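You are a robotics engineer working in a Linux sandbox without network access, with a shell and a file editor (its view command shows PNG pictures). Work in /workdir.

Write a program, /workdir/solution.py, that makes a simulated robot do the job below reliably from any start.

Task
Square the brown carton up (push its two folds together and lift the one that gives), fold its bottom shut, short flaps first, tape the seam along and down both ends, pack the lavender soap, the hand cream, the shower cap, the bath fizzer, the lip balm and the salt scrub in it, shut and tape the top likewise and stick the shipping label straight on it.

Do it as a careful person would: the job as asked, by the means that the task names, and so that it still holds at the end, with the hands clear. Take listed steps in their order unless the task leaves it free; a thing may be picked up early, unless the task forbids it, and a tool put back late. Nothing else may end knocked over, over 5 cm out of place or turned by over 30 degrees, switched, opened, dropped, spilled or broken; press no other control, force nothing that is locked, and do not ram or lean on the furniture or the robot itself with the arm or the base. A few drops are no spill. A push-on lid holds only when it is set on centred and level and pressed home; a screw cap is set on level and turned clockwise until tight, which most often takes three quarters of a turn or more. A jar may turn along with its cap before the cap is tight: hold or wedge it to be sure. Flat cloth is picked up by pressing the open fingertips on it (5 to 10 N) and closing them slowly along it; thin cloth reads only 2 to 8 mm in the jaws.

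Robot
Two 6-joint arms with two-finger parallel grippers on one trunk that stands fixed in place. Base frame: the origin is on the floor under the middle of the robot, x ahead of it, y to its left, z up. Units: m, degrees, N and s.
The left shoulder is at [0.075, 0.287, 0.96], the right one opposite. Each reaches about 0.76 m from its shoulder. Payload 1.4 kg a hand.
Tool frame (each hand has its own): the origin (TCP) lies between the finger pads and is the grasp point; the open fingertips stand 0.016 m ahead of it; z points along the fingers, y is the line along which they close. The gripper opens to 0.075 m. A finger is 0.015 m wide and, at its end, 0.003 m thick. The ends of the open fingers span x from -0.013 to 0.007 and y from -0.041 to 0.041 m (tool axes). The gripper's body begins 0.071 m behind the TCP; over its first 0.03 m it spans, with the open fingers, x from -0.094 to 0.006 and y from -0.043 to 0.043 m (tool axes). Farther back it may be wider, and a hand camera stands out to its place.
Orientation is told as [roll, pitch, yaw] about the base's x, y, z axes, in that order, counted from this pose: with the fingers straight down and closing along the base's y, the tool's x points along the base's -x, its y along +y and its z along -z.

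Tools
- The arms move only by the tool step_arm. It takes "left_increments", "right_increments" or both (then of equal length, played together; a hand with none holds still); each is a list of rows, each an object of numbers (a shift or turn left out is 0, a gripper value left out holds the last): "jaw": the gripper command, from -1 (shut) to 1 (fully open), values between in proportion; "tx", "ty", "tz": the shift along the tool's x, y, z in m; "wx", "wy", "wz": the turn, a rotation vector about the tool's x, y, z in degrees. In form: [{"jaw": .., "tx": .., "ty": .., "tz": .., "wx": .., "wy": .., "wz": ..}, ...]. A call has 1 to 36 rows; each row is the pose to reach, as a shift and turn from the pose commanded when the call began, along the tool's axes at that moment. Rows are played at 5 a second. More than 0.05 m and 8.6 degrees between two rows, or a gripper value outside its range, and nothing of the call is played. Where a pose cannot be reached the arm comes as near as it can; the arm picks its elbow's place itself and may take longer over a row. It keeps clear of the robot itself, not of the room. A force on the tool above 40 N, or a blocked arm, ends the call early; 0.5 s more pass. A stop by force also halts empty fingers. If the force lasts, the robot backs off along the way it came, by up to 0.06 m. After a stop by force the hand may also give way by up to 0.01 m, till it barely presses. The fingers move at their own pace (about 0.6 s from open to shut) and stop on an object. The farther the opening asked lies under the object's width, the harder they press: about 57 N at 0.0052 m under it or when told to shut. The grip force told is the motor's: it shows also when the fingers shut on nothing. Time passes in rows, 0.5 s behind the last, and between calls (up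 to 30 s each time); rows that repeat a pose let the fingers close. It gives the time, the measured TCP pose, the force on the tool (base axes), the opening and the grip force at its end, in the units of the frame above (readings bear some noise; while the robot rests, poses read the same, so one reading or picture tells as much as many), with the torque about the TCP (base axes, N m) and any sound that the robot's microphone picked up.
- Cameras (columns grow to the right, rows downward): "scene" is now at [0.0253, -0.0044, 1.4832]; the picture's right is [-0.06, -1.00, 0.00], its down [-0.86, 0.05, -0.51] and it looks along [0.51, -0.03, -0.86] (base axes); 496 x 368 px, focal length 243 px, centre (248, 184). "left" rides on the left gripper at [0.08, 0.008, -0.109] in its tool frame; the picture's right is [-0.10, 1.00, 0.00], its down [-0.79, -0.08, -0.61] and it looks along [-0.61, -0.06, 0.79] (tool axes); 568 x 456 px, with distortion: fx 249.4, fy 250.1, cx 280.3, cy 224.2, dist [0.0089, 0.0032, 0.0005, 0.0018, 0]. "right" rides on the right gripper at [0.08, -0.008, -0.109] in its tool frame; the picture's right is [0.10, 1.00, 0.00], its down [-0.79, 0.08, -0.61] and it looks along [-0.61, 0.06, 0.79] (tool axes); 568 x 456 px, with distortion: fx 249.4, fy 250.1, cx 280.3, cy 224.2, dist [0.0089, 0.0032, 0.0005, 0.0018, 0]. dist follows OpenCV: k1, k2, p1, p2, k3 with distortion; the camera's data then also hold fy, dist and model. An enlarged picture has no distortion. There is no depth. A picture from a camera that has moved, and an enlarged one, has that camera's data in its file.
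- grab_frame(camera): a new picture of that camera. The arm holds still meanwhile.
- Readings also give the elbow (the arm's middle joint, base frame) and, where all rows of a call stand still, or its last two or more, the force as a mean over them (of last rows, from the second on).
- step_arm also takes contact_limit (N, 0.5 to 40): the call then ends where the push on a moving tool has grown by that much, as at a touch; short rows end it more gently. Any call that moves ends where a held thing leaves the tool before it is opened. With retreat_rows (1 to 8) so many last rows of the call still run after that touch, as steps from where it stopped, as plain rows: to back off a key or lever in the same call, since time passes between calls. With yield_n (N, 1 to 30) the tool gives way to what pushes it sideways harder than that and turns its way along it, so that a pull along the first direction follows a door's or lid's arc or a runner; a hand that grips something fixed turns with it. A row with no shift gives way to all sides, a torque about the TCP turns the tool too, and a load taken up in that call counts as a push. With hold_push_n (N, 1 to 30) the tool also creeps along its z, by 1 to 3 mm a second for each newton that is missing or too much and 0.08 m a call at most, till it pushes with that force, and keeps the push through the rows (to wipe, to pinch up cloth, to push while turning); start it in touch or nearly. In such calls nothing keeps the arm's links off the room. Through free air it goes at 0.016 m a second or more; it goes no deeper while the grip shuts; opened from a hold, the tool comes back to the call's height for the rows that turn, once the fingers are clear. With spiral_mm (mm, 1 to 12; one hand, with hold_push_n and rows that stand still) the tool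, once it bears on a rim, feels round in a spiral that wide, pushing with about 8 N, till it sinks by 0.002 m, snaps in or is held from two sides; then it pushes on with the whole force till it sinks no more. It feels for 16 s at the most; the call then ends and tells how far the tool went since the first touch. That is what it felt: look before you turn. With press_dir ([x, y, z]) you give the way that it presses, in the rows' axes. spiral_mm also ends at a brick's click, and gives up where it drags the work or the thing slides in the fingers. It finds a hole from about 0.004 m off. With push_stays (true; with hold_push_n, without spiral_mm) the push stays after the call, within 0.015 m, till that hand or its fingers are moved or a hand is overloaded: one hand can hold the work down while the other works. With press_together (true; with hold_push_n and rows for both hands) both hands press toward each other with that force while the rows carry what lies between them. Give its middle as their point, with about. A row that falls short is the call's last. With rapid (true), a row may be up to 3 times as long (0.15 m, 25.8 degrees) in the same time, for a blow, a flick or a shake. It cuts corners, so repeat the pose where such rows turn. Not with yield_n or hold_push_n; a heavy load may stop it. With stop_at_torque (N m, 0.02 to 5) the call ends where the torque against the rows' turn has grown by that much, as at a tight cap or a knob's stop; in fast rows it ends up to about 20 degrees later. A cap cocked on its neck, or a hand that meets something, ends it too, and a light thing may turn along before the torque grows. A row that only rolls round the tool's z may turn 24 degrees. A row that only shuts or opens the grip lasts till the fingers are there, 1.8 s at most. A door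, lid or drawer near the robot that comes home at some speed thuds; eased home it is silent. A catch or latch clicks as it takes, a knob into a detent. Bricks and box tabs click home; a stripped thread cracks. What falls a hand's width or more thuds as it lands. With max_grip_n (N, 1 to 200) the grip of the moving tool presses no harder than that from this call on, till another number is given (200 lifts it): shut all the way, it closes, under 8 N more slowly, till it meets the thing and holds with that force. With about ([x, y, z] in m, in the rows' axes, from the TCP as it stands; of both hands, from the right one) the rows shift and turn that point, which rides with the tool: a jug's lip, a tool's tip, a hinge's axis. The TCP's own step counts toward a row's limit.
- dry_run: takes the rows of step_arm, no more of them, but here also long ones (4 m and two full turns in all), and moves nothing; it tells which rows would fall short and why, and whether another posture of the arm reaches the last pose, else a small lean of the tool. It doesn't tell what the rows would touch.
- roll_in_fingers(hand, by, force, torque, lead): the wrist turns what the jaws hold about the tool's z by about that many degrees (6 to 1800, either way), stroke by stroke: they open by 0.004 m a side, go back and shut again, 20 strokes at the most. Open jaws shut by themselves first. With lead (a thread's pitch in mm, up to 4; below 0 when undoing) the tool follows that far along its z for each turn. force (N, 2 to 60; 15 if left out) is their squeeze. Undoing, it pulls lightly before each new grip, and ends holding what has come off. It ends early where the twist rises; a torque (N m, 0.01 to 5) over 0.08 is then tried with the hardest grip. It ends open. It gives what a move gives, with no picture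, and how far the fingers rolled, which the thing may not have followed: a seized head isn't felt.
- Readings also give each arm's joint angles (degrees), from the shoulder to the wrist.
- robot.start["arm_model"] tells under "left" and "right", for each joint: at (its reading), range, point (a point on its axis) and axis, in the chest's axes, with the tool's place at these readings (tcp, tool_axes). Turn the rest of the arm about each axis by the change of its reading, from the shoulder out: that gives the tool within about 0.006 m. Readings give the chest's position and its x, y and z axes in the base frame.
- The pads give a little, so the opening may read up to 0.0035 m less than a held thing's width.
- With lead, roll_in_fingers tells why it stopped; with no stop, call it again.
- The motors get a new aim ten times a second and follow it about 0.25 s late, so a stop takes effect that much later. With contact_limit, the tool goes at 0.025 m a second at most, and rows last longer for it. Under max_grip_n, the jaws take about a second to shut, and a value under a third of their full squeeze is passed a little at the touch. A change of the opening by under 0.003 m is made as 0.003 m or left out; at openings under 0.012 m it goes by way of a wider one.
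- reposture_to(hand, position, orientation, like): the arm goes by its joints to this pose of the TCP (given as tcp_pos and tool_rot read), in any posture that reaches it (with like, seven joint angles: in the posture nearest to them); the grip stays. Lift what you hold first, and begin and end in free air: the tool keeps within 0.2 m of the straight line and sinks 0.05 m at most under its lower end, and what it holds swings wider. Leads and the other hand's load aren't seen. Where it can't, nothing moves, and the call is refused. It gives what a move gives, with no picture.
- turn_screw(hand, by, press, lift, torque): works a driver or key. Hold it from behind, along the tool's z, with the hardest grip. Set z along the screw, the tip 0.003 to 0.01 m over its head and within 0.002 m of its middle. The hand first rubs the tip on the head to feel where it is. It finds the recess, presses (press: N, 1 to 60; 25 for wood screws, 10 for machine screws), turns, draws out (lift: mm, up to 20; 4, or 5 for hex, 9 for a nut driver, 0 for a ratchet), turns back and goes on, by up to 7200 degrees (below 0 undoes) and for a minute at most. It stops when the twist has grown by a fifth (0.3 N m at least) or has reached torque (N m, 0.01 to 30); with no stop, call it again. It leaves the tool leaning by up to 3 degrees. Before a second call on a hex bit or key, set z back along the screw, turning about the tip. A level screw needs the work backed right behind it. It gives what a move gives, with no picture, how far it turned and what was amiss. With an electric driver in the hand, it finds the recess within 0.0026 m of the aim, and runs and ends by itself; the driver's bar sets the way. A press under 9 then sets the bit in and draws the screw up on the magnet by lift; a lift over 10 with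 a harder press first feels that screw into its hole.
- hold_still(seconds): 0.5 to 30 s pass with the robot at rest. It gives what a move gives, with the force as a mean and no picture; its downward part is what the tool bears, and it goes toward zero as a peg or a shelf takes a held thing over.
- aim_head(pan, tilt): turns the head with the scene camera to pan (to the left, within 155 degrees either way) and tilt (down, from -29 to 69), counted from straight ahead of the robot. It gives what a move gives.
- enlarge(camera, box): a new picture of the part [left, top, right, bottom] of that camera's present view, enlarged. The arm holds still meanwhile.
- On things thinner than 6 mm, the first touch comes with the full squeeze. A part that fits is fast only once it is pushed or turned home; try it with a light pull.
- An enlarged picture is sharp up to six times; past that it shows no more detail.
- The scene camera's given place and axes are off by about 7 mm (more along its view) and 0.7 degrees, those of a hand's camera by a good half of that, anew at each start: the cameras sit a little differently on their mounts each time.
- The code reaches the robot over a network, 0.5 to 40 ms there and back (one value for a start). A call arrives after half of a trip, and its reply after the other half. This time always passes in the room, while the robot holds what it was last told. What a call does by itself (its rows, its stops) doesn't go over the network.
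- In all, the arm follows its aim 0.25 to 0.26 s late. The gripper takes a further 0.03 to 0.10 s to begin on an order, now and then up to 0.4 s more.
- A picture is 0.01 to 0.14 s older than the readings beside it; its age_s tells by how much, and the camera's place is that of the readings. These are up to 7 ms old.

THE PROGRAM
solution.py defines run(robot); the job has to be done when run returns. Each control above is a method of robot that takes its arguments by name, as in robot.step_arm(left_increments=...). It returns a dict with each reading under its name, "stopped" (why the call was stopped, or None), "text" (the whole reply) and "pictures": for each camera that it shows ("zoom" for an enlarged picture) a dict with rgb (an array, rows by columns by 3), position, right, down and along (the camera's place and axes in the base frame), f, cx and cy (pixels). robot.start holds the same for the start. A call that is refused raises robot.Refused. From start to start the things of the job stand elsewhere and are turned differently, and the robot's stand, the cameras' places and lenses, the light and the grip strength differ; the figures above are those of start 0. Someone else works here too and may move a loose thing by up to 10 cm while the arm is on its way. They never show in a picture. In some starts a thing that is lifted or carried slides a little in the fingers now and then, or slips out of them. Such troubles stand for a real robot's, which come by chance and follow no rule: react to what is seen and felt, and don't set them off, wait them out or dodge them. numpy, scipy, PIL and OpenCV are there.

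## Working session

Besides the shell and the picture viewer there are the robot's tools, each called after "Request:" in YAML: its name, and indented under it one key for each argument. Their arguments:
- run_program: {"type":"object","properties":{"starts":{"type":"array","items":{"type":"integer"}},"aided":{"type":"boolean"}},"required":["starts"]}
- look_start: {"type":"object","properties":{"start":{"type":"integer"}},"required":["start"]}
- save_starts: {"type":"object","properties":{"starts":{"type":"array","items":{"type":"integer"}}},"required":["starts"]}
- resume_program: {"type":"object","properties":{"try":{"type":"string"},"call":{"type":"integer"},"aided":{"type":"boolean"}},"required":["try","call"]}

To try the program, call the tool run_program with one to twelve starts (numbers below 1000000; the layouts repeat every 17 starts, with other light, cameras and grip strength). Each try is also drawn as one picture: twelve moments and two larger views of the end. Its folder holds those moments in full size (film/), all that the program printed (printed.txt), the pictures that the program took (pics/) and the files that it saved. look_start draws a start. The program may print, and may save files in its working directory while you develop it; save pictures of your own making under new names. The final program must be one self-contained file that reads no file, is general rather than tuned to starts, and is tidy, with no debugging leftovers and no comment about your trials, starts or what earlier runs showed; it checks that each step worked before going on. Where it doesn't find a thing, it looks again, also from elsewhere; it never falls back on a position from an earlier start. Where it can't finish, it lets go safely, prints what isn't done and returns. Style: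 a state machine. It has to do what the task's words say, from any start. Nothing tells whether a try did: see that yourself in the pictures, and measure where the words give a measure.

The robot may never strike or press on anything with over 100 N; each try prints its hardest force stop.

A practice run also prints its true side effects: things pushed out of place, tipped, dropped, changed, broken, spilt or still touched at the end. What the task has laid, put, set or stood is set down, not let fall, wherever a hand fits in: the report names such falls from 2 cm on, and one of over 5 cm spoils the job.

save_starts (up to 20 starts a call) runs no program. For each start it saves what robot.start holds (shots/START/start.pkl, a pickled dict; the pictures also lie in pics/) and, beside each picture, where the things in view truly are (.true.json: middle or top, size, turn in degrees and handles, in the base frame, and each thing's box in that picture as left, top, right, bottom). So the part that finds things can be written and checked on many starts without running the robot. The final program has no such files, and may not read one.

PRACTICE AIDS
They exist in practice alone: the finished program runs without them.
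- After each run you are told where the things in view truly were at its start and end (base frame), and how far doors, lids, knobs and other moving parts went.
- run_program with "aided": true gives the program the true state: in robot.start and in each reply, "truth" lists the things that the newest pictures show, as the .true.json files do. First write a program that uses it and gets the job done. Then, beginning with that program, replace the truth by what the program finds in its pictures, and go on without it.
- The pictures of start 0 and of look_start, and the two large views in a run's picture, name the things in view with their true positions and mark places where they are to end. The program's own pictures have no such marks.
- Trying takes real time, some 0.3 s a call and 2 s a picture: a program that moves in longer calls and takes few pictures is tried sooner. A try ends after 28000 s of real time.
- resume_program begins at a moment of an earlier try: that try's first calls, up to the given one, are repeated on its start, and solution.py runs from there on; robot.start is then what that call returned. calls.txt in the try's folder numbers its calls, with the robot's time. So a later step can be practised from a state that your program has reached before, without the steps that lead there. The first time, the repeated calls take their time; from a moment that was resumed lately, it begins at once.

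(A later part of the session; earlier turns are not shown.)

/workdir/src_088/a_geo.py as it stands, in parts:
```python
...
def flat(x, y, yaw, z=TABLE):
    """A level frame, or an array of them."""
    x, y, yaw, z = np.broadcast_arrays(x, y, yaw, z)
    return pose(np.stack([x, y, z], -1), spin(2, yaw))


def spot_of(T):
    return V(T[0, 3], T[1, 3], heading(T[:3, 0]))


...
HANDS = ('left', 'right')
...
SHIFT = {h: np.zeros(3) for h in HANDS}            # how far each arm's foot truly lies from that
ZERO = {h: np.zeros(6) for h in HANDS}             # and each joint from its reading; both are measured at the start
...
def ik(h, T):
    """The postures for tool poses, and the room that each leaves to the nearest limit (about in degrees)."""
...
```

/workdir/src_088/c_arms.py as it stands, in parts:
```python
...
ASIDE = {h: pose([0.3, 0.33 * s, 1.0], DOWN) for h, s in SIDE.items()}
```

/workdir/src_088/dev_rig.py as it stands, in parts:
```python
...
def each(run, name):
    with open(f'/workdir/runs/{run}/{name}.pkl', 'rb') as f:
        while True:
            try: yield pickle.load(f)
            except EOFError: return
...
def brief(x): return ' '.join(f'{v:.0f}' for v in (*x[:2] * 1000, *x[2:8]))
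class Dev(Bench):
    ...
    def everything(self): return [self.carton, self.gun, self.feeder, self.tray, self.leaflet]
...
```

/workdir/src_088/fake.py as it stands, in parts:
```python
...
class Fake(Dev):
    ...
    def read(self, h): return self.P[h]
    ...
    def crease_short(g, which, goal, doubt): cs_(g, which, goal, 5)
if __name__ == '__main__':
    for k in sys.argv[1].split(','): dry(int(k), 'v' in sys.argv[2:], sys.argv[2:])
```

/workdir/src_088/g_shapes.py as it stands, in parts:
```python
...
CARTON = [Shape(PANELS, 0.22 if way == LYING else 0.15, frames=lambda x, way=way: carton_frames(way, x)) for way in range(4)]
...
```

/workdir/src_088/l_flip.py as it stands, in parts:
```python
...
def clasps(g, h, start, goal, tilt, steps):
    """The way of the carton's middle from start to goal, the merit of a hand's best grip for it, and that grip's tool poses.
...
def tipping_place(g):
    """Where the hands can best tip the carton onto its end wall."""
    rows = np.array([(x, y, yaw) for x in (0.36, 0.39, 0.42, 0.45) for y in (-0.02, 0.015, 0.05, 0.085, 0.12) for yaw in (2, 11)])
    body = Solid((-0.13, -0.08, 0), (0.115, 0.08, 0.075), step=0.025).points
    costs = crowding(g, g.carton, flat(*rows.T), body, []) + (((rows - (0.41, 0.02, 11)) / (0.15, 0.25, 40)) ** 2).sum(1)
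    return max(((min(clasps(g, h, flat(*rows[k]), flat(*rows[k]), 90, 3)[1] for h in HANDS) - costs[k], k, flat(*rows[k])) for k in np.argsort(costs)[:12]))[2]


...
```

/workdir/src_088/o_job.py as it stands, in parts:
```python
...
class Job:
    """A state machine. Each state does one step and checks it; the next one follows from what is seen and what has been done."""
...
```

```bash
cd /workdir/src; cat k_gun.py k_tape.py
```

```text
# ------------------------------------------------------------ the tape gun

GUN_BALLS = np.array([(0, 0, z, 0.016) for z in (-0.015, 0.015)] + [(-0.04, 0.025, 0, 0.03)] + [(x, 0.032, 0, 0.02) for x in (-0.21, -0.245, -0.275)]
                     + [(*ROLL + 0.027 * V(cos(a), sin(a), 0), 0.032) for a in range(0, 360, 60)])


def handle_grip(x, roll, lean=0, over=False):
    """A tool round the handle, in the gun's frame; it comes from the open side, or from the plate's if that is up."""
    side = spin(0, 180 * over)
    return pose(V(x, 0.032, 0) - 0.003 * side[:, 2], side @ spin(1, lean) @ spin(2, roll) @ DOWN)


TO_TAPE, TO_TURN = handle_grip(-0.18, 180), handle_grip(-0.235, 0)
BY_END = [pose([-0.274, 0.032, 0], axes(X, y=y)) for y in (Z, -Z)]


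def gun_load(grasp):
    T = inv(grasp)
    return Load(np.c_[at(T, GUN_BALLS[:, :3]), GUN_BALLS[:, 3]], 0.42, at(T, [-0.11, 0.045, 0]), T[:3, 3])


def gun_place(g, home):
    """Where near its home the gun can lie for both grips: the wrist does not turn far enough for the taping grip where it is kept."""
    near, hand = np.r_[home[:2], -55], hand_balls(0.05)
    tools = [('left', [pose(GUN_HALF * Z - ROLL) @ grasp], hand) for grasp in (TO_TAPE, TO_TURN)]
    body = GUN.points(V(0, 0, 0)[None])[0][0, ::6] - TABLE * Z

    def cost(rows):
        return crowding(g, g.gun, flat(*rows.T), body[body[:, 0] > -0.06], tools, 0.04) + (((rows - near) / (0.3, 0.2, 80)) ** 2).sum(1)

    return cheapest(cost, near, (0.04, 0.03, 10))[0]


def gun_lies_at(g, x):
    return x is not None and g.gun.shape is GUN and np.all(gap(flat(*g.gun.x), flat(*x)) < (0.035, 10))


def grip_gun(g, h, grasp, home):
    g.settle(h)
    g.grip(h, 0, rows=5)
    g.show('gun', [h])  # dev
    if not 0.012 < g.width(h) < 0.034:
        raise Trouble('the tape gun is not between the fingers')
    g.take(h, g.gun, gun_load(grasp), home)


def take_gun(g, grasp, before_lifting=lambda g: None):
    g.travel('left', shifted(g.gun.frame @ grasp, 0.07 * Z), width=0.05)
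    g.confirm(g.gun, 'left', 0.02)
    T = g.gun.frame @ grasp
    g.follow({'left': [shifted(T, 0.035 * Z), T]}, v=0.06)
    grip_gun(g, 'left', grasp, T)
    result = before_lifting(g)
    g.move({'left': shifted(T, 0.04 * Z)}, v=0.06)
    return result


def gun_seat(g):
    """How the hand's camera sees the gun slid and turned from the taping grip, in the tool's frame."""
    view, T, pad = g.eyes.hand('left'), g.tcp('left'), pose(-0.03 * X, np.column_stack([Z, X, Y]))

    def seats(x):
        return pad @ flat(*x.T, 0) @ inv(pad)

    shape = Shape(TAPE_ROLL.solids, 0.2, frames=lambda x: np.repeat((T @ seats(x) @ inv(TO_TAPE))[:, None], 2, 1))
    x = shape.search([view], np.zeros(3), (0, 0.025, 30))
    log('   seat', mm(x[1]), x[2].round(1), 'rate', V(*shape.rate([view], x)[1:]).round(2))  # dev
    with open('slips.pkl', 'ab') as f: pickle.dump((g.n, T, x, (view.T, view.f, view.c, view.arms, cv2.imencode('.png', view.rgb)[1])), f)  # dev
    return seats(x)


def gun_grips(g, shape, x, shared):
    """The left hand's grips for a gun that lies at x, and their merits; a shared one leaves the handle's end to the right hand."""
    F, hand = shape.frames(x[None])[0, 0], hand_balls(0.05)
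    keys = [(along, roll, lean) for along in (-0.235, -0.21, -0.19) for roll in (0, 180) for lean in range(-30, 46, 15)]
    grips, cost = [handle_grip(*key, shape is GUN_OVER) for key in keys], V(*[abs(along + 0.235) * 4 + abs(lean) / 100 for along, _, lean in keys])
    body = [b for b, solid in zip(shape.blocks(x), shape.solids) if solid is not HANDLE]
    right = (np.concatenate([at(F @ T, hand[:, :3]) for T in BY_END]), np.tile(hand[:, 3] - 0.01, 2)) if shared else None
    return grips, merits(g, 'left', [[shifted(F @ T, up * Z) for up in (0, 0.07)] for T in grips], [body], 0.05, right, cost, but=g.gun)


def hand_over(g, giver, held, grasps, goal=None):
    """One hand holds the gun up, nose down, and the other takes it with the best of the grasps, to set it down at the goal."""
    taker, hand, back = OTHER[giver], hand_balls(0.05), pose(-0.07 * Z)
    R = POSTURES[::5] @ np.column_stack([Z, X, Y])
    F = np.concatenate([pose(V(x, y, z) - R @ V(-0.22, 0.032, 0), R) for x in (0.3, 0.38) for y in (0, 0.1, 0.2) for z in (1.05, 1.15)])
    F, G = np.repeat(F, len(grasps), 0), np.tile(grasps, (len(F), 1, 1))
    ok = np.argsort(-np.min([ik(giver, F @ held)[1], ik(giver, F @ held @ back)[1], ik(taker, F @ G)[1], ik(taker, F @ G @ back)[1]], 0))[:150]
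    F, G = F[ok], G[ok]
    apart = V(*[clearance(*balls(taker, ik(taker, A @ B)[0], hand), [], swept(giver, [A @ held], hand))[0] for A, B in zip(F, G)])
    free = merits(g, giver, (F @ held)[:, None], hand=np.r_[hand, g.load[giver].balls], but=g.gun)
    best = (np.minimum(free, merits(g, taker, (F @ G)[:, None], hand=hand, but=g.gun)) + 20 * np.minimum(apart, 0.03) - 0.5 * F[:, 2, 0]).argmax()
    F, G = F[best], G[best]
    log('   hand over', giver, mm(F[:3, 3]), F[:3, 0].round(2), F[:3, 2].round(2), 'room', ik(giver, F @ held)[1].round(), ik(taker, F @ G)[1].round(), 'apart', mm(apart[best]), free[best].round(2))  # dev
    g.travel(giver, F @ held)
    g.settle(giver, near=0.003)
    T = g.tcp(giver) @ inv(held) @ G
    g.travel(taker, T @ back, width=0.056)
    g.follow({taker: [blend(T @ back, T, 0.5), T]}, v=0.05)
    g.snap(T[:3, 3], 2)  # dev
    grip_gun(g, taker, G, None if goal is None else goal @ G)
    g.load[giver] = EMPTY
    g.forget(giver)
    g.move({h: g.aim[h] for h in HANDS}, rest=3, width={giver: 0.056})
    g.move({giver: g.aim[giver] @ back}, v=0.06)
    g.snap(T[:3, 3], 2)  # dev
    g.stand_back(giver)
    return G


def move_gun(g, x):
    """Lays the gun on its side plate at x. Where no one grip serves for that, it goes through the right hand."""
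    goal, ends = GUN.frames(x[None])[0, 0], ((g.gun.shape, g.gun.x), (GUN, x))
    (grips, here), (_, there) = (gun_grips(g, *end, False) for end in ends)
    log('   move gun', brief(g.gun.x), '->', brief(x), np.minimum(here, there).argmax(), np.minimum(here, there).max().round(2))  # dev
    if g.gun.shape is GUN and np.minimum(here, there).max() > 0.1:
        grasp = grips[np.minimum(here, there).argmax()]
        take_gun(g, grasp)
        g.load['left'].home = goal @ grasp
    else:
        (firsts, here), (lasts, there) = (gun_grips(g, *end, True) for end in ends)
        log('   grips', here.argmax(), here.max().round(2), there.argmax(), there.max().round(2))  # dev
        if here.max() < -0.5:
            raise Trouble('the handle of the tape gun is out of reach')
        first, last = firsts[here.argmax()], lasts[there.argmax()]
        g.stand_back('right')
        take_gun(g, first)
        hand_over(g, 'right', hand_over(g, 'left', first, BY_END), [last], goal)
    g.gun.shape, g.gun.x = GUN, x
    g.put_back('left')
    g.look(g.gun, 'left')
    if not gun_lies_at(g, x):
        raise Trouble('the tape gun does not lie where it should')


# ------------------------------------------------------------------ taping

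LEG = 0.045                # how far the tape goes down each end


def gun_pose(S, x, z, tilt):
    """The left tool with the gun over the seam and its roller at x, z; with no tilt the gun points straight down."""
    return S @ pose([x, 0, z], spin(1, tilt) @ np.column_stack([-Z, -X, Y])) @ TO_TAPE


def taping_poses(S, rim):
    return np.array([gun_pose(S, x, rim + z, tilt) for x, z, tilt in ((-0.145, -LEG, 0), (-0.11, 0.02, 0), (0.13, -LEG, 62), (0.16, -LEG, 33))])


def out_of_reach(carton):
    return ik('left', taping_poses(carton.frame, carton.rim))[1].min() < 7


def closing_place(g, rim):
    """Where the carton is best stood to be folded shut and taped."""
    near, O = V(0.39, 0.02, 32), pose()
    tools = [('left', [T], np.r_[hand_balls(0.02), gun_load(TO_TAPE).balls]) for T in taping_poses(O, rim)]
    tools += [('left', [bar(O, rim, up)], hand_balls(0)) for up in (0, 0.05)]

    def cost(rows):
        return crowding(g, g.carton, flat(*rows.T), FOOT, tools) + (((rows - near) / (0.07, 0.1, 14)) ** 2).sum(1)

    return flat(*cheapest(cost, near, (0.025, 0.035, 5))[0])


class Roller:
    """Leads the gun's roller over the faces of the carton; places are (x, z, tilt) in the carton's frame."""

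    def __init__(self, g, slip):
        self.g, self.S, self.slip, self.free = g, g.carton.frame, slip, np.zeros(6)

    def tool(self, place):
        return gun_pose(self.S, *place) @ inv(self.slip)

    def hover(self, *places):
        self.g.forget('left')
        self.g.bias['left'] = self.free
        self.g.move({'left': [self.tool(p) for p in places]}, v=0.05, w=25)
        self.g.settle('left', near=0.003)
        self.free = self.g.bias['left']
        self.g.show(('hover', places[-1]), F=self.g.carton.frame)  # dev

    def roll(self, places, normal, force, pull=1.0):
        g, n, ahead = self.g, self.S[:3, :3] @ V(normal[0], 0, normal[1]), self.S[:3, :3] @ V(normal[1], 0, -normal[0])
        for p in places:
            g.push['left'], g.drag['left'] = -force * n, pull * ahead
            g.follow({'left': self.tool(p)}, v=0.08, w=25, most=5)
            g.show(np.round(p, 3), F=self.g.carton.frame)  # dev
            if abs(ahead @ g.error('left')) > 0.016:
                self.hover(*[p + off * V(*normal, 0) for off in (0.012, 0.002)])
                if abs(ahead @ g.error('left')) > 0.016:
                    raise Trouble('the roller is caught')

    def feel(self, normal):
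        """Takes the place where a face is felt for its true one."""
        n = self.S[:3, :3] @ V(normal[0], 0, normal[1])
        off = n @ self.g.error('left')
        if abs(off) > 0.018:
            raise Trouble('the roller does not meet the carton')
        self.S, self.g.bias['left'] = shifted(self.S, -off * n), self.free

    def land(self, place, normal, force):
        for share in (0.5, 1, 1):
            self.roll([place], normal, share * force, 0)
        self.feel(normal)

    def step_down(self, *places):
        """Goes over the far corner; while the roller stays on top, the carton ends farther on."""
        free = self.free
        for _ in range(3):
            self.hover(*places)
            if self.g.error('left')[2] > -0.008:
                return
            self.S, self.free = shifted(self.S, 0.007 * self.S[:3, 0]), free
        raise Trouble('the roller is caught')


def bring_gun(g, x, z):
    """Takes the gun to a place off the carton's near end, and tells how it has slid in the fingers on the way.

    If that is much, it is laid down and taken anew."""
    S = g.carton.frame
    options = [[shifted(gun_pose(S, x, z + up, 0), y * S[:3, 1])] for y in (0.05, 0.035, 0.02, 0) for up in (0.02, 0.05)]
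    for _ in range(3):
        seat, load = take_gun(g, TO_TAPE, gun_seat), g.load['left']
        T = options[choose(g, 'left', options, hand=np.r_[hand_balls(0.02), load.balls], cost=np.linspace(0, 0.5, 8))][0]
        above = shifted(T, Z * (TABLE + g.carton.rim + 0.055 - at(T, load.point)[2]))
        for goal in (about(above, SHOULDER['left'], Z, 48), above, T):
            g.travel('left', goal)
        slip, roller = gun_seat(g) @ inv(seat), load.point
        load.point, load.home = at(slip, roller), load.home @ inv(slip)
        log('   slip', mm(load.point - roller))  # dev
        if np.linalg.norm(load.point - roller) < 0.016:
            return slip
        g.put_back('left')
    raise Trouble('the tape gun does not stay put in the fingers')


def tape(g, leg):
    """Lays tape up the near end, along the seam and down the far end, and cuts it; tells whether it has stayed in one piece."""
    rim, near, above, far = g.carton.rim, (-1, 0), (0, 1), (1, 0)
    end, top, low = HALF[0] + CARD + ROLLER, rim + CARD + ROLLER, rim + CARD - leg
    gun = Roller(g, bring_gun(g, -end - 0.022, low))
    gun.hover((-end - 0.018, low, 0))
    g.heard = ''
    gun.land((-end, low, 0), near, 6)
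    g.snap(at(gun.S, Z * rim))  # dev
    gun.roll([(-end, z, 0) for z in np.linspace(low, rim - 0.018, 1 + round(leg / 0.018))[1:]], near, 6)
    gun.feel(near)
    gun.roll([(-end, rim - 0.006, 0)], near, 3.5)
    gun.hover((-end + 0.003, top, 0), (-0.108, top + 0.002, 0), (-0.092, top, 0))
    gun.land((-0.09, top - 0.001, 0), above, 7)
    gun.roll([(-0.076, top, 0)], above, 9, 0)
    g.snap(at(gun.S, Z * rim))  # dev
    step_aside(g)
    gun.roll([(x, top, np.interp(x, (-0.062, 0.02, 0.098), (0, 30, 62))) for x in np.linspace(-0.062, 0.098, 9)], above, 9.5)
    gun.roll([(0.106, top, 62)], above, 3.5)
    gun.step_down((end + 0.003, top - 0.003, 62), (end + 0.004, rim - 0.016, 62))
    gun.land((end, rim - 0.016, 62), far, 7)
    low += 0.008
    gun.roll([(end, z, 62) for z in (*np.linspace(rim - 0.016, low, 1 + round(leg / 0.02))[1:], low)], far, 7)
    g.snap(at(gun.S, Z * rim))  # dev
    whole, g.heard = 'snap' not in g.heard, ''
    for out, tilt, force in ((0.001, 50, 6.5), (0.003, 42, 7), (0.005, 38, 8), (0.007, 34, 9), (0.011, 27, 9)):
        if 'snap' not in g.heard:
            gun.roll([(end + out, low, tilt)], far, force, 0)
    gun.hover((end + 0.035, low, 30), (end + 0.04, rim + 0.05, 35))
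    if 'snap' not in g.heard:
        gun.hover((end, rim + 0.09, 15))
    log('   whole', whole)  # dev
    return whole


def tape_holds(g):
    """Whether a strip, redder than the card beside it, runs all along the seam and down both ends."""
    S, top, end = g.carton.frame, g.carton.rim + CARD, HALF[0] + CARD
    legs = [[(x, 0, top - down) for down in (0.009, 0.017, 0.025)] for x in (-end, end)]
    near = g.close_up(g.carton)
    far = g.look_from('left', at(S, legs[1][1]), S[:3, :3] @ V(-1, 0, -0.7), 0.2)
    for view, line in ((near, [(x, 0, top) for x in np.linspace(-0.095, 0.095, 12)]), (near, legs[0]), (far, legs[1])):
        strip, left, right = (view.colour(at(S, line + y * Y)) for y in (0, 0.052, -0.052))
        red, _, blue = (2 * strip / (left + right)).T
        log('   tape', (blue / red).round(2), red.round(2))  # dev
        if np.sum((blue > 0.75 * red) | (red < 0.6)) > 1:
            return False
    return True


def holding_pose(g, blocks=(), other=None, cost=0.0):
    """The right tool with its tips on the shut carton, beside the seam."""
    S, rim = g.carton.frame, g.carton.rim
    options = [[tip(at(S, [0.01, -0.058, rim + 0.008]), R)] for R in POSTURES]
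    return options[choose(g, 'right', options, [[block(S, (-0.115, -0.08, 0), (0.115, 0.08, rim)), *blocks]], other=other, cost=cost)][0]


def hold_down(g, T):
    g.follow({'right': shifted(T, 0.006 * Z)}, v=0.05)
    g.push['right'] = -24 * Z
    g.follow({'right': [T, T]}, v=0.04)


def lift_off(g, h, height=0.04):
    g.relax(h)
    g.move({h: shifted(g.aim[h], height * Z)}, v=0.07)


def step_aside(g):
    """The right hand leaves the seam to the roller and holds the carton down beside it."""
    lane = block(g.carton.frame, (-0.3, -GUN_HALF, g.carton.rim + 0.02), (0.4, 0.1, 0.6))
    T = holding_pose(g, [lane], cost=(3 - (POSTURES * g.aim['right'][:3, :3]).sum((1, 2))) / 2)
    lift_off(g, 'right', 0.025)
    g.move({'right': shifted(T, 0.025 * Z)}, v=0.1, width={'right': 0})
    hold_down(g, T)
```

```bash
cd /workdir; grep -h -B2 -A2 "stopped in row" runs/08[2-49]_*/log.txt | grep -v "^TROUBLE\|choose\|see " | cut -c1-190 | head -50; sed -n 324,358p runs/089_start17/log.txt | grep -v "see \(lav\|hand\|salt\|shower\|bath\|lip\|leaf\|tray\|label\)" | cut -c1-170; sed -n 484,580p runs/089_start17/log.txt | grep -v "see \(lav\|hand\|salt\|shower\|bath\|lip\|leaf\|tray\|label\|tape\)\|choose\|check" | cut -c1-150
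```

```text
   slip [-4 -1] -3.3 rate [ 0.8 75. ] roller [-2  0  6]
   call 367 | stopped in row 1 (left hand): the held thing left the tool; the commanded pose is now the measured one
[367]  l [446 515 792] e[0 0 0] 0d F[0 0 1] w0 | r [478  69 946] e[ 1 13 20] 6d F[ 1  1 -5] w65
--
   way (20, -0.02) [22. 22. 22. 25. 36.]
   call 655 | heard: thud / stopped in row 6 (right hand): the held thing left the tool; the commanded pose is now the measured one
[655]  l [304 329 983] e[ 4 -1 -1] 0d F[1 0 0] w35 | r [ 510 -225  902] e[0 0 0] 0d F[3 0 0] w0
--
   way (10, 0.02) [23. 23. 21. 22. 26.]
   call 589 | heard: thud / stopped in row 8 (right hand): the held thing left the tool; the commanded pose is now the measured one
[589]  l [303 327 984] e[ 3 -3  0] 1d F[0 0 0] w34 | r [386 -52 948] e[0 0 0] 0d F[0 0 0] w0
--
lip balm (270.0, -8, -3)
   call 617 | stopped in row 3 (right hand): CONTACT
[617]  l [101 620 983] e[ 1  0 -1] 1d F[1 0 0] w34 | r [431 -77 770] e[0 0 0] 0d F[ 2  1 -2] w61
--
[970] [ 0.098  0.118 62.   ] l [ 92   1 117] e[-1  1 -6] 0d F[ 6 -3 -9] w22 | r [ 12 -55 111] e[2 3 0] 2d F[  0   1 -23] w0
[971] [ 0.106  0.118 62.   ] l [104   0 115] e[ 3  0 -7] 1d F[ 7 -2 -4] w22 | r [ 13 -55 111] e[3 3 0] 2d F[  0   1 -23] w0
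   call 974 | stopped in row 1 (left hand): the force on the tool passed its limit at 40 N (the readings are from after the stop); the commanded pose is now the measured one
[974]  l [572  36 837] e[0 0 0] 0d F[29 -2 -2] w22 | r [475 -26 861] e[ 6 11 10] 5d F[ 0  1 -4] w0
--
[1067] [ 0.106  0.118 62.   ] l [111  -1 127] e[ 3 -1  6] 1d F[ 6 -1 -6] w22 | r [  8 -51 120] e[-2  7  9] 4d F[  0   0 -21] w0
   call 1068 | heard: rip
   call 1069 | heard: rip / stopped in row 1 (left hand): the force on the tool passed its limit at 40 N (the readings are from after the stop); the commanded pose is now the measured one
[1069]  l [529  55 857] e[0 0 0] 0d F[-5  0 -2] w22 | r [474 -18 869] e[-1 13 19] 6d F[ 0 -1 -4] w0
--
   slip [-2 -3] -4.5 rate [ 0.78 72.  ] roller [-4  0 12]
   call 1154 | heard: thud / stopped in row 22 (left hand): the held thing left the tool; the commanded pose is now the measured one
[1154]  l [ 441  256 1090] e[0 0 0] 0d F[1 1 0] w0 | r [504  58 901] e[ 0 13 48] 5d F[0 0 0] w66
--
   seat 0 -1.5 rate [ 0.79 56.  ]
   call 339 | stopped in row 1 (left hand): the held thing left the tool; the commanded pose is now the measured one
[339]  l [474 532 799] e[0 0 0] 0d F[1 0 0] w0 | r [470  56 946] e[ 5 15 20] 6d F[ 0  0 -5] w66
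--
[322] 52 l [ -6 -11 262] e[-8 -4 38] 10d F[ -4  -6 -24] w0 | r [-327 -241  245] e[3 0 1] 0d F[0 1 0] w0
      [323] snap 395 35 46 90 67 7 67 -52
   call 326 | stopped in row 2 (left hand): the force on the tool passed its limit at 49 N (the readings are from after the stop); the commanded pose is now the measured one
[326]  l [ 371   40 1002] e[0 0 0] 0d F[-1  0 -4] w0 | r [ 302 -328  985] e[2 2 1] 0d F[ 0  0 -1] w0
--
[354] 52 l [-10  -6 267] e[-13   1  42] 11d F[ -2 -10 -23] w0 | r [-606 -311  243] e[ 3  0 -1] 1d F[-1 -1  1] w0
      [355] snap 435 -57 35 90 67 7 67 -52
   call 358 | stopped in row 2 (left hand): the force on the tool passed its limit at 44 N (the readings are from after the stop); the commanded pose is now the measured one
[358]  l [ 423  -51 1005] e[0 0 0] 0d F[  0  -2 -10] w0 | r [ 102 -618  983] e[ 2  2 -1] 1d F[ 0 -1  0] w0
== tip_over call 543 t 700 cpu 83
   clasp left 450 85 11 0 0.75 15 10
   clasp right 450 85 11 0 0.48 15 13
      [546] see carton: 432 21 38 86 90 90 90 90 r0.59 n325 | true 430 21 38 87 90 90 90 90
[549] 0 l [-39  77  -2] e[ 3  1 -3] 2d F[  1 -18   0] w50 | r [ 16 -82  33] e[66 -7 35] 15d F[ 0 17 -6] w50
[550] 1 l [-41  75   3] e[ 1 -1  2] 3d F[  5 -14   0] w50 | r [ 32 -80  28] e[82 -4 30] 17d F[-3 14 -1] w50
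      [551] snap 452 47 39 87 nan 90 90 90
[552] 2 l [-49  77  -2] e[-7  1 -3] 5d F[  8 -11   2] w50 | r [ 41 -75  61] e[91  1 63] 22d F[-5 13 -3] w50
[553] 3 l [-40  83 -10] e[  3   7 -11] 4d F[  5 -12   3] w50 | r [ 28 -66  84] e[78 10 86] 24d F[-3 13 -3] w50
   call 554 | right hand out of reach, approached as far as the arm can: row 2 (row 2: joint 4 at its end (1 is at the shoulder); short by 0.006 m and 2.0 degrees)
      [558] see carton: 432 101 20 90 90 90 90 90 r0.38 n315 (74) (-13) | true 426 113 27 87 90 90 90 90
      [559] see carton: 427 113 27 86 90 90 90 90 r0.51 n623 (149) (225) (218) | true 426 113 27 87 90 90 90 90
   clasp left 450 85 11 90 -0.05 2 15
   clasp right 450 85 11 90 1.02 15 16
   call 560 | left hand out of reach, approached as far as the arm can: row 16 (row 16: joint 4 at its end (1 is at the shoulder); short by 0.004 m and 2.0 degrees)
      [563] see carton: 426 97 29 86 90 90 90 90 r0.53 n355 | true 423 97 29 87 90 90 nan 90
      [564] see carton: 426 98 29 86 90 90 90 90 r0.51 n708 (251) (252) | true 423 97 29 87 90 90 nan 90
TROUBLE tip_over the carton has moved
[564]  l [421 190 863] e[0 0 0] 0d F[ 0  0 -1] w50 | r [467  22 864] e[ 1 -1  1] 1d F[ 3  1 -1] w50
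   choose back_off left 7 room 9 clear 12 apart 60
   choose back_off right 18 room 15 clear 10 apart 60
      [570] see carton: 425 98 28 85 90 90 90 90 r0.51 n363 | true 426 99 29 90 nan nan nan nan
      [571] see carton: 425 98 29 86 90 90 90 90 r0.52 n724 (263) (269) | true 426 99 29 90 nan nan nan nan
      [581] see tape gun: 520 481 -54 r0.86 n275 
== tip_over call 581 t 755 cpu 97
== near_flap call 802 t 1050 cpu 129
   trace right 1.5 37/28 40/26 42/28 44/31 45/32 47/31 48/29 50/27 51/19 51/19 49/17 48/12 58/11 52/10
   pinch (np.float64(-0.085), -5, -90)
      [804] see carton: 383 -12 25 90 -4 4 -2 -1 r0.63 n409 | true 376 -14 25 90 -6 1 -1 -0
[807] pinch l [426  96 893] e[0 2 0] 0d F[ 0  2 -3] w2
      [813] see carton: 419 14 34 90 -4 4 -1 -1 r0.63 n399 (191) (186) | true 414 11 33 90 -6 0 nan -0
   trace right 0.9 41/29 44/21 46/23 48/26 49/30 51/32 52/32 52/27 52/18 56/21 48/20 40/18 43/14 45/12
[819] 13 l [ 88  77 153] e[0 0 0] 0d F[-3  3 -8] w2 | r [-105   37  153] e[-3 -1 -1] 1d F[ 8 -1  1] w0
      [822] snap 417 13 33 90 -6 0 34 -0
[823] 45 l [ 89  76 153] e[ 1 -1  0] 0d F[ 0  0 -3] w2 | r [-80  39 139] e[-7  1 -2] 1d F[ 8  1 -3] w0
[824] 60 l [ 89  76 153] e[ 1 -1  0] 0d F[-3  3 -7] w2 | r [-68  40 130] e[-5  2 -1] 2d F[ 8  0 -3] w0
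[825] 75 l [ 88  76 152] e[0 0 0] 0d F[-1 -2 -1] w2 | r [-49  35 123] e[7 5 5] 3d F[ 5  0 -2] w0
[827] 105 l [ 88  76 153] e[ 0 -1  0] 1d F[ 0  0 -2] w2 | r [-47   6  91] e[10  2  2] 2d F[-2 -2 -3] w0
[829] 131 l [ 89  77 153] e[0 0 0] 1d F[ 3 -4  0] w2 | r [-66  -5  65] e[ 0 -5 -1] 2d F[-1 -1 -4] w0
      [830] snap 417 12 34 90 -6 0 136 nan
      [837] see carton: 424 14 34 90 -5 1 75 -1 r0.65 n404 (202) (188) | true 417 12 34 90 -6 0 70 -1
== far_flap call 837 t 1091 cpu 136
   trace left 0.9 19/24 20/16 22/16 23/19 24/22 26/25 28/28 31/28 34/17 38/16 29/13 19/21 21/14 32/13
   pinch (np.float64(-0.05500000000000001), 20, 90)
      [839] see carton: 423 14 34 90 -6 1 74 -1 r0.65 n385 | true 417 12 34 90 -6 0 70 -1
[842] pinch r [420 -80 892] e[-1  0 -1] 0d F[2 1 0] w3
   trace left 0.6 18/24 20/16 21/17 22/20 24/22 26/25 28/28 30/32 33/18 38/20 28/21 29/17 31/13 31/13
[851] 13 l [100 -38 155] e[-2  0  1] 0d F[-6  3 -2] w0 | r [-56 -75 153] e[0 1 0] 0d F[-1  0 -5] w3
      [854] snap 416 10 34 90 31 0 70 1
[855] 45 l [ 75 -40 143] e[ 2 -2  1] 1d F[-5  2 -3] w0 | r [-58 -76 153] e[-1  0  0] 0d F[-2  1 -5] w3
[856] 60 l [ 66 -41 133] e[ 3 -3  3] 1d F[-4  3 -4] w0 | r [-58 -75 153] e[-1  1  1] 0d F[ 5 -1  0] w3
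[857] 75 l [ 68 -41 129] e[ 12 -12  12] 4d F[-5  1 -7] w0 | r [-58 -76 153] e[-2  0  1] 0d F[-2  0 -7] w3
TROUBLE far_flap the flap is caught
[859]  l [557  60 890] e[1 0 1] 1d F[ 4 -1  1] w0 | r [418 -81 893] e[0 0 0] 0d F[ 2  1 -1] w3
      [865] see carton: 422 12 34 90 35 1 74 1 r0.61 n402 (185) (166) | true 416 10 34 90 nan nan nan nan
== far_flap call 868 t 1132 cpu 143
   trace left 0.9 19/24 20/16 22/16 23/19 24/22 26/25 28/28 31/28 34/17 38/16 29/13 19/21 21/14 32/13
   pinch (np.float64(-0.05500000000000001), 20, 90)
      [870] see carton: 422 12 34 90 35 1 75 1 r0.61 n385 | true 416 10 34 90 40 0 70 0
[873] pinch r [420 -82 895] e[0 1 2] 0d F[-2 -3 -6] w3
   pinch (np.float64(0.0049999999999999906), 0, -90)
      [875] see carton: 423 12 34 90 35 1 75 1 r0.66 n280 | true 417 10 34 90 40 0 70 0
[878] pinch l [376  74 893] e[0 1 0] 0d F[-2  1 -6] w3
[879] splay l [ -3  88 152] e[1 0 1] 0d F[-1  3 -3] w3 | r [-54 -75 155] e[1 0 0] 0d F[5 0 0] w3
      [880] snap 417 10 34 90 40 -11 70 0
[881] splay l [ -4  97 149] e[ 0 -1  2] 0d F[-2  3 -2] w3 | r [-55 -77 155] e[ 1 -1  0] 0d F[ 5  0 -2] w3
      [882] snap 417 9 34 90 40 -24 70 0
[883] splay l [ -4  97 149] e[ 0 -1  1] 1d F[-1  2 -6] w3 | r [-55 -76 155] e[1 0 0] 0d F[-5  1 -6] w3
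      [884] snap 418 9 34 90 40 -24 70 0
[885] splay l [ -5  82 152] e[-1 -1  0] 1d F[ 3 -4 -1] w2 | r [-55 -76 155] e[1 0 1] 0d F[ 3 -1  0] w3
      [886] snap 417 9 34 90 40 -6 70 0
   trace left 0.6 18/24 19/16 21/17 22/20 24/22 25/25 27/28 30/32 33/18 23/23 28/21 29/17 31/13 31/13
[894] 13 l [ 94 -36 153] e[-8  2 -1] 2d F[-4  4  0] w0 | r [-55 -77 155] e[ 1 -1  0] 0d F[ 3 -1 -3] w3
      [897] snap 418 8 34 90 40 -6 70 1
[898] 45 l [ 80 -39 143] e[ 6 -1  1] 2d F[-3  5  0] w0 | r [-57 -75 154] e[-1  0  0] 0d F[3 1 0] w3
[899] 60 l [ 73 -40 134] e[10 -2  4] 3d F[-1  1  0] w0 | r [-57 -77 155] e[-1 -1  0] 0d F[ 0  1 -2] w3
[900] 75 l [ 66 -39 125] e[  9 -10   8] 3d F[ 0 -3 -2] w0 | r [-57 -76 155] e[-1  0  0] 0d F[ 0  1 -5] w3
TROUBLE far_flap the flap is caught
[902]  l [558  58 890] e[1 0 1] 1d F[ 5 -3  1] w0 | r [418 -83 895] e[0 0 0] 0d F[-2 -1 -5] w3
      [908] see carton: 420 10 34 90 42 -5 71 -0 r0.62 n411 (192) (176) | true 416 7 34 90 nan nan nan nan
== far_flap call 911 t 1187 cpu 150
   trace left 0.9 19/24 20/16 22/16 23/19 24/22 26/25 28/28 31/28 34/17 38/16 29/13 19/21 21/14 32/13
   pinch (np.float64(-0.05500000000000001), 20, 90)
      [913] see carton: 421 10 34 90 42 -5 71 0 r0.61 n395 | true 416 7 34 90 41 -6 70 0
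[916] pinch r [419 -83 894] e[0 2 1] 0d F[-4 -2 -5] w3
   trace left 0.7 18/24 20/16 21/17 22/20 24/22 26/25 28/28 30/32 33/18 38/20 28/21 29/17 31/13 31/13
[924] 13 l [ 93 -35 152] e[-9  3 -3] 2d F[-2  3  0] w0 | r [-54 -75 154] e[1 0 0] 0d F[ 3  0 -2] w3
      [927] snap 416 7 34 90 41 -6 70 1
[928] 45 l [ 81 -39 143] e[ 7 -1  1] 2d F[-4  4 -1] w0 | r [-54 -76 154] e[1 0 0] 0d F[ 0  0 -2] w3
[929] 60 l [ 73 -42 135] e[10 -4  4] 3d F[-3  3 -1] w0 | r [-53 -76 154] e[ 1 -1  0] 0d F[ 2  0 -1] w3
[930] 75 l [ 69 -40 128] e[ 13 -10  10] 4d F[-4  2 -3] w0 | r [-55 -75 154] e[0 0 0] 0d F[-4  0 -5] w3
[932] 105 l [54 -7 92] e[-3 -3  3] 1d F[ 0  1 -3] w0 | r [-55 -75 153] e[-1  0  0] 0d F[ 2  1 -4] w3
[934] 131 l [64  0 66] e[-2  0  0] 1d F[ 2  0 -4] w0 | r [-54 -75 154] e[0 0 0] 0d F[ 2  1 -1] w3
      [935] snap 415 7 34 90 131 nan 70 0
      [942] see carton: 421 9 35 90 69 -6 73 0 r0.60 n394 (176) (162) | true 416 7 34 90 67 -6 70 0
```

```bash
cd /workdir; cut -c1-170 runs/089_start19/log.txt | sed -n '/== lay_out/,/== overbend/p' | grep -v "see \(lav\|hand\|salt\|shower\|bath\|lip\|leaf\|tray\|label\|tape\)" | head -60; grep -h "stand (" runs/08[2-49]_*/log.txt | tr -d '\n'; echo; for r in runs/08[2-49]_*; do grep -A2 "== right_flap" $r/log.txt | grep "see carton" | sed 's/.*true//' | tr '\n' '|'; done; echo; grep -h "clasp" runs/08[2-49]_*/log.txt | paste - - | cut -c1-110;  grep -h -B6 "== tip_over" runs/08[2-49]_*/log.txt | grep "see carton" | cut -c1-60
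```

```text
== lay_out call 68 t 61 cpu 20
   lay out [  0.4451   0.2573 -22.2926] (np.float64(0.09), np.float64(4.9762982663172615)) -> [ 0.4166  0.2283 -2.4327  0.1233] 0.36415210596519537
   choose slide_flat left 25 room 32 clear 26 apart 60
   choose slide_flat right 6 room 34 clear 27 apart 60
      [71] see carton: 445 258 -22 4 2 -4 -1 1 r0.75 n312 
[75] pressed l [ 0 30 11] e[0 0 3] 0d F[ 3 -1 -9] w0 | r [  -3 -149   17] e[-3  1  5] 1d F[ -1   4 -12] w0
[79] slid l [-5 28 12] e[-5 -2  4] 1d F[ -4  -6 -11] w0 | r [   1 -150   17] e[1 0 5] 1d F[ 3  1 -7] w0
      [81] see carton: 409 231 -2 2 1 -5 -2 2 r0.70 n322 (178) (105) 
== lay_out call 81 t 101 cpu 22
   lay out [ 0.4093  0.2308 -2.3885] (np.float64(0.105), np.float64(0.3412565066505574)) -> [0.395  0.2191 4.8637 0.1128] 0.2573969962413171
== square call 81 t 101 cpu 22
   choose push_folds left 0 room 29 clear 13 apart 60
   choose push_folds right 7 room 18 clear 25 apart 60
      [84] see carton: 410 230 -2 2 0 -7 -2 2 r0.69 n354 
[90] table l [  0 125   2] e[ 0 -2  7] 1d F[ 1 -1 -8] w0
[94] table r [   0 -283    3] e[ 0 -1  5] 0d F[  3   2 -10] w0
[99] in l [ -1 110   2] e[-1  3 -2] 1d F[-2 -4  0] w0 | r [   0 -262    7] e[-1  0 -1] 0d F[ 1  2 -2] w0
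[100] 2 l [  0 116  -2] e[ 0  6 -6] 3d F[  1 -20  -7] w0 | r [  -1 -268    8] e[-1 -4  1] 2d F[ 4 25  0] w0
      [101] snap 
[102] 5 l [  0 116  -2] e[ 0  6 -6] 3d F[  0 -21  -6] w0 | r [  -1 -267   12] e[-1 -4 -3] 2d F[ 0 22  1] w0
[103] 9 l [  0 115  -2] e[ 0  5 -6] 3d F[ -2 -20  -6] w0 | r [   0 -266   23] e[ 0 -3 -3] 1d F[-1 21  0] w0
[104] 15 l [  1 114  -1] e[ 1  4 -5] 2d F[  2 -13  -4] w0 | r [  -1 -263   37] e[-1 -3 -3] 1d F[-3 14  0] w0
      [105] snap 
[106] 25 l [  1 112   0] e[ 1  3 -4] 2d F[ -2 -14  -4] w0 | r [  -3 -259   60] e[-3 -7 -4] 2d F[ 0 12  0] w0
[107] 40 l [  1 112   0] e[ 1  3 -4] 1d F[-2 -9 -2] w0 | r [  -5 -252   93] e[ -5 -20  -1] 5d F[ 4 14 -2] w0
      [111] see carton: 410 231 -3 2 1 -8 -2 3 r0.66 n376 
TROUBLE square the carton has not opened
[111]  l [417 379 793] e[ 1 -1 -1] 1d F[-1  1  1] w0 | r [397 -72 794] e[ 0  1 -3] 0d F[-2 -1  2] w0
   choose back_off left 1 room 15 clear 47 apart 60
      [117] see carton: 411 234 -3 3 2 -9 -2 4 r0.71 n376 
== square call 125 t 140 cpu 27
   choose push_folds left 1 room 34 clear 16 apart 60
   choose push_folds right 7 room 17 clear 25 apart 60
      [128] see carton: 411 231 -3 3 2 -9 -2 4 r0.70 n354 
[133] table l [  0 124   2] e[ 0 -1  3] 0d F[ 2 -1 -7] w0
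[137] table r [  -1 -284    3] e[0 0 5] 0d F[ 3  2 -8] w0
[142] in l [  0 107   3] e[ 0  2 -1] 1d F[-2 -5 -3] w0 | r [  -1 -265    7] e[ 0 -1  0] 0d F[2 2 0] w0
[143] 2 l [ -2 110  -2] e[-2  2 -6] 2d F[ -1 -26  -8] w0 | r [  -2 -275   11] e[-1 -9  3] 2d F[-1 28 -2] w0
      [144] snap 
[145] 5 l [ -2 110  -2] e[-2  2 -6] 2d F[ -1 -26  -8] w0 | r [  -1 -274   17] e[-1 -8  1] 2d F[-3 27  1] w0
[146] 9 l [ -2 109  -2] e[-2  2 -6] 2d F[  0 -23  -8] w0 | r [   0 -271   27] e[ 0 -6  1] 2d F[-2 22 -1] w0
[147] 15 l [ -1 108  -1] e[-2  1 -4] 1d F[  0 -18  -7] w0 | r [   0 -266   40] e[ 1 -4  0] 2d F[-4 15 -1] w0
      [148] snap 
[149] 25 l [  1 107   2] e[ 1  0 -2] 1d F[  2 -11  -4] w0 | r [   0 -258   60] e[ 1 -4 -3] 1d F[-5  7 -1] w0
[150] 40 l [ -1 106   1] e[-1 -1 -3] 1d F[ 0 -9 -2] w0 | r [   0 -239   93] e[ 0 -5 -1] 1d F[ 3 11 -4] w0
[151] 55 l [ -1 106   1] e[-1 -1 -2] 1d F[ 0 -7 -2] w0 | r [  -2 -219  114] e[ -2 -12  -5] 3d F[-1  9 -3] w0
      [152] snap 412 229 -4 49 0 nan -0 nan
[153] 70 l [ -2 105   2] e[-2 -3 -3] 1d F[-1 -4  2] w0 | r [   0 -169  133] e[ 1  3 -4] 0d F[2 5 0] w0
[154] 85 l [ -1 108  14] e[-1 -4 -1] 1d F[ 2 -1  1] w0 | r [  -1 -136  142] e[-1 -2 -3] 0d F[ 4  6 -1] w0
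[155] 88 l [-4 74 13] e[-4 -4 -4] 1d F[-2 -4  5] w0 | r [  -2 -160  139] e[-1  1 -7] 1d F[-4 -1 -1] w0
[156] 92 l [-2 44 10] e[-2  1 -8] 2d F[-2 -5  3] w0 | r [  -2 -189  137] e[-1 -3 -9] 2d F[-3  1 -1] w0
[157] 100 l [-1 13  6] e[ -1   4 -12] 3d F[ 0 -3  4] w0 | r [  -3 -206  135] e[-3 -6 -8] 2d F[-2  2 -1] w0
      [158] snap 407 140 -4 65 0 nan -0 nan
      [162] see carton: 408 133 -3 28 3 -8 -0 2 r0.69 n424 (228) (-5) | true 409 134 -3 25 0 nan -0 nan
== overbend call 162 t 185 cpu 29
   stand (0, 30, 42, -1)   stand (-0.02, 30, 34, 1)   stand (-0.02, 30, 50, -1)   stand (-0.02, 30, 34, 1)   stand (-0.02, 30, 50, -1)   stand (-0.02, 20, 34, 1)   stand (0, 30, 50, -1)   stand (-0.02, 30, 34, 1)   stand (-0.02, 30, 50, -1)   stand (-0.02, 30, 34, 1)   stand (0, 30, 50, -1)   stand (-0.02, 10, 34, 1)   stand (-0.02, 30, 50, -1)   stand (-0.02, 30, 34, -1)   stand (-0.02, 20, 50, -1)
 425 20 33 87 65 -1 65 -6| 417 12 34 88 65 -1 69 0| 409 28 31 87 66 -1 65 -5| 423 54 33 87 67 -1 66 0| 417 51 35 90 66 -0 69 0| 421 16 34 88 66 -1 66 -6| 418 13 34 90 65 -1 70 0| 412 10 30 88 65 -1 66 -7| 416 7 34 90 67 -6 70 0| 389 64 30 87 67 -1 67 -6| 401 73 33 90 66 0 70 0| 415 16 33 87 67 -1 67 -6| 400 14 31 87 66 -1 66 -6|
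   clasp left 420 -20 11 0 0.82 14 10	   clasp right 420 -20 11 0 0.52 14 13
   clasp left 420 -20 11 90 0.6 9 15	   clasp right 420 -20 11 90 0.91 15 13
   clasp left 390 -20 11 0 0.9 16 10	   clasp right 390 -20 11 0 0.84 21 13
   clasp left 390 -20 11 90 0.75 11 15	   clasp right 390 -20 11 90 0.92 15 13
   clasp left 450 85 11 0 0.75 15 10	   clasp right 450 85 11 0 0.39 13 13
   clasp left 450 85 11 90 0.62 9 17	   clasp right 450 85 11 90 0.97 15 13
   clasp left 450 -20 11 0 0.49 12 10	   clasp right 450 -20 11 0 0.15 10 13
   clasp left 450 -20 11 90 0.59 9 15	   clasp right 450 -20 11 90 0.63 11 13
   clasp left 450 85 11 0 0.75 15 10	   clasp right 450 85 11 0 0.48 15 13
   clasp left 450 85 11 90 -0.05 2 15	   clasp right 450 85 11 90 1.02 15 16
   clasp left 450 85 11 0 0.95 19 10	   clasp right 450 85 11 0 1.01 18 13
   clasp left 450 85 11 90 0.64 9 19	   clasp right 450 85 11 90 1.04 15 16
   clasp left 420 85 11 0 0.26 12 10	   clasp right 420 85 11 0 0.87 17 13
   clasp left 420 85 11 90 0.63 9 19	   clasp right 420 85 11 90 1.0 16 13
   clasp left 450 -20 11 0 0.4 7 10	   clasp right 450 -20 11 0 -0.71 -3 13
   clasp left 450 -20 11 0 0.4 7 10	   clasp right 450 -20 11 0 -0.68 -2 13
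   clasp left 450 -20 11 0 0.4 7 10	   clasp right 450 -20 11 0 -0.68 -2 13
      [491] see carton: 422 -2 35 87 90 90 90 90 r0.62 n334 
      [416] see carton: 420 28 33 88 90 90 90 90 r0.63 n341 
      [503] see carton: 447 38 37 86 90 90 90 90 r0.61 n343 
      [411] see carton: 425 12 38 87 90 90 90 90 r0.57 n338 
      [540] see carton: 432 21 38 86 90 90 90 90 r0.64 n337 
      [429] see carton: 390 57 35 87 90 90 90 90 r0.57 n347 
      [379] see carton: 399 -6 43 87 90 90 90 90 r0.62 n331 
```

```bash
cd /workdir/src; cat > /tmp/t3.py <<'E'
import sys; sys.argv=['x']
src=open('/workdir/src/fake.py').read().replace("if __name__ == '__main__':","if 0:"); exec(src)
log=lambda *a:None
def scene(run,n,k):
    d=next(d for d in each(run,'states') if d['n']==n)
    g=Fake(k); job=Job(g); g.carton.shape=CARTON[d['way']]; g.carton.taped=d['taped']; g.goods=[t for t in g.goods if t.name in d['x']]
    for t in g.everything()+g.goods: t.x=d['x'][t.name].copy()
    g.things=g.everything()+g.goods; job.__dict__.update(d['job']); job.slides=Counter(); job.failures=Counter(); SHIFT.update(d['SHIFT']); ZERO.update(d['ZERO'])
    for h in HANDS: g.P[h]=g.aim[h]=g.sent[h]=ASIDE[h]
    g.worst={}
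    return g,job
E
cat > /tmp/t4.py <<'E'
exec(open('/tmp/t3.py').read())
g,job=scene('089_start23',382,6); goal=tipping_place(g); print(brief(spot_of(goal)))
for st in [(.399,-.006,43),(.399,-.006,50),(.44,0.0,43),(.44,.04,50),(.38,.05,50),(.46,-.02,30),(.36,.1,45)]:
    out=[]
    for h in HANDS:
        way,m,T=clasps(g,h,flat(*st),goal,0,4); out.append(f'{h} {m:.2f} {ik(h,T)[1].round()} z{(way[0][:3,:3].T@T[0][:3,2]).round(1)} y{(way[0][:3,:3].T@T[0][:3,1]).round(1)}')
    print(st,*out,sep=' | ')
E
python3 /tmp/t4.py
```

```text
450 -20 11
(0.399, -0.006, 43) | left 0.40 [11. 14. 22. 35.] z[ 0.  -0.9 -0.4] y[ 1. -0.  0.] | right -0.61 [ 7. 16. 14.  9.] z[ 0.4  0.9 -0.3] y[0.6 0.  0.8]
(0.399, -0.006, 50) | left -0.05 [14. 18. 28. 45.] z[ 0.  -0.9 -0.4] y[ 1. -0.  0.] | right -1.03 [-8. -6. -5.  1.] z[ 0.   0.6 -0.8] y[-1.  0. -0.]
(0.44, 0.0, 43) | left 0.78 [17. 19. 25. 35.] z[ 0.  -0.9 -0.4] y[ 1. -0.  0.] | right -1.12 [-5.  8. 23. 38.] z[ 0.1  0.6 -0.8] y[-1.  -0.  -0.2]
(0.44, 0.04, 50) | left 0.42 [12. 15. 22. 35.] z[ 0.  -0.9 -0.4] y[ 1. -0.  0.] | right -1.16 [-8. -2.  5. 18.] z[ 0.1  0.6 -0.8] y[-1.   0.  -0.2]
(0.38, 0.05, 50) | left -0.78 [30. 35. 44. 58.] z[ 0.  -0.6 -0.8] y[ 1. -0.  0.] | right -0.95 [ 5. 17. 14.  9.] z[ 0.4  0.9 -0.3] y[0.6 0.  0.8]
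(0.46, -0.02, 30) | left 1.09 [24. 27. 30. 35.] z[ 0.  -0.9 -0.4] y[1. 0. 0.] | right 0.72 [22. 24. 25. 27.] z[ 0.3  0.9 -0.4] y[ 0.8 -0.   0.6]
(0.36, 0.1, 45) | left -0.87 [20. 24. 32. 45.] z[ 0.  -0.6 -0.8] y[ 1. -0.  0.] | right 0.82 [21. 25. 23. 21.] z[ 0.3  0.9 -0.4] y[ 0.9 -0.   0.5]
```

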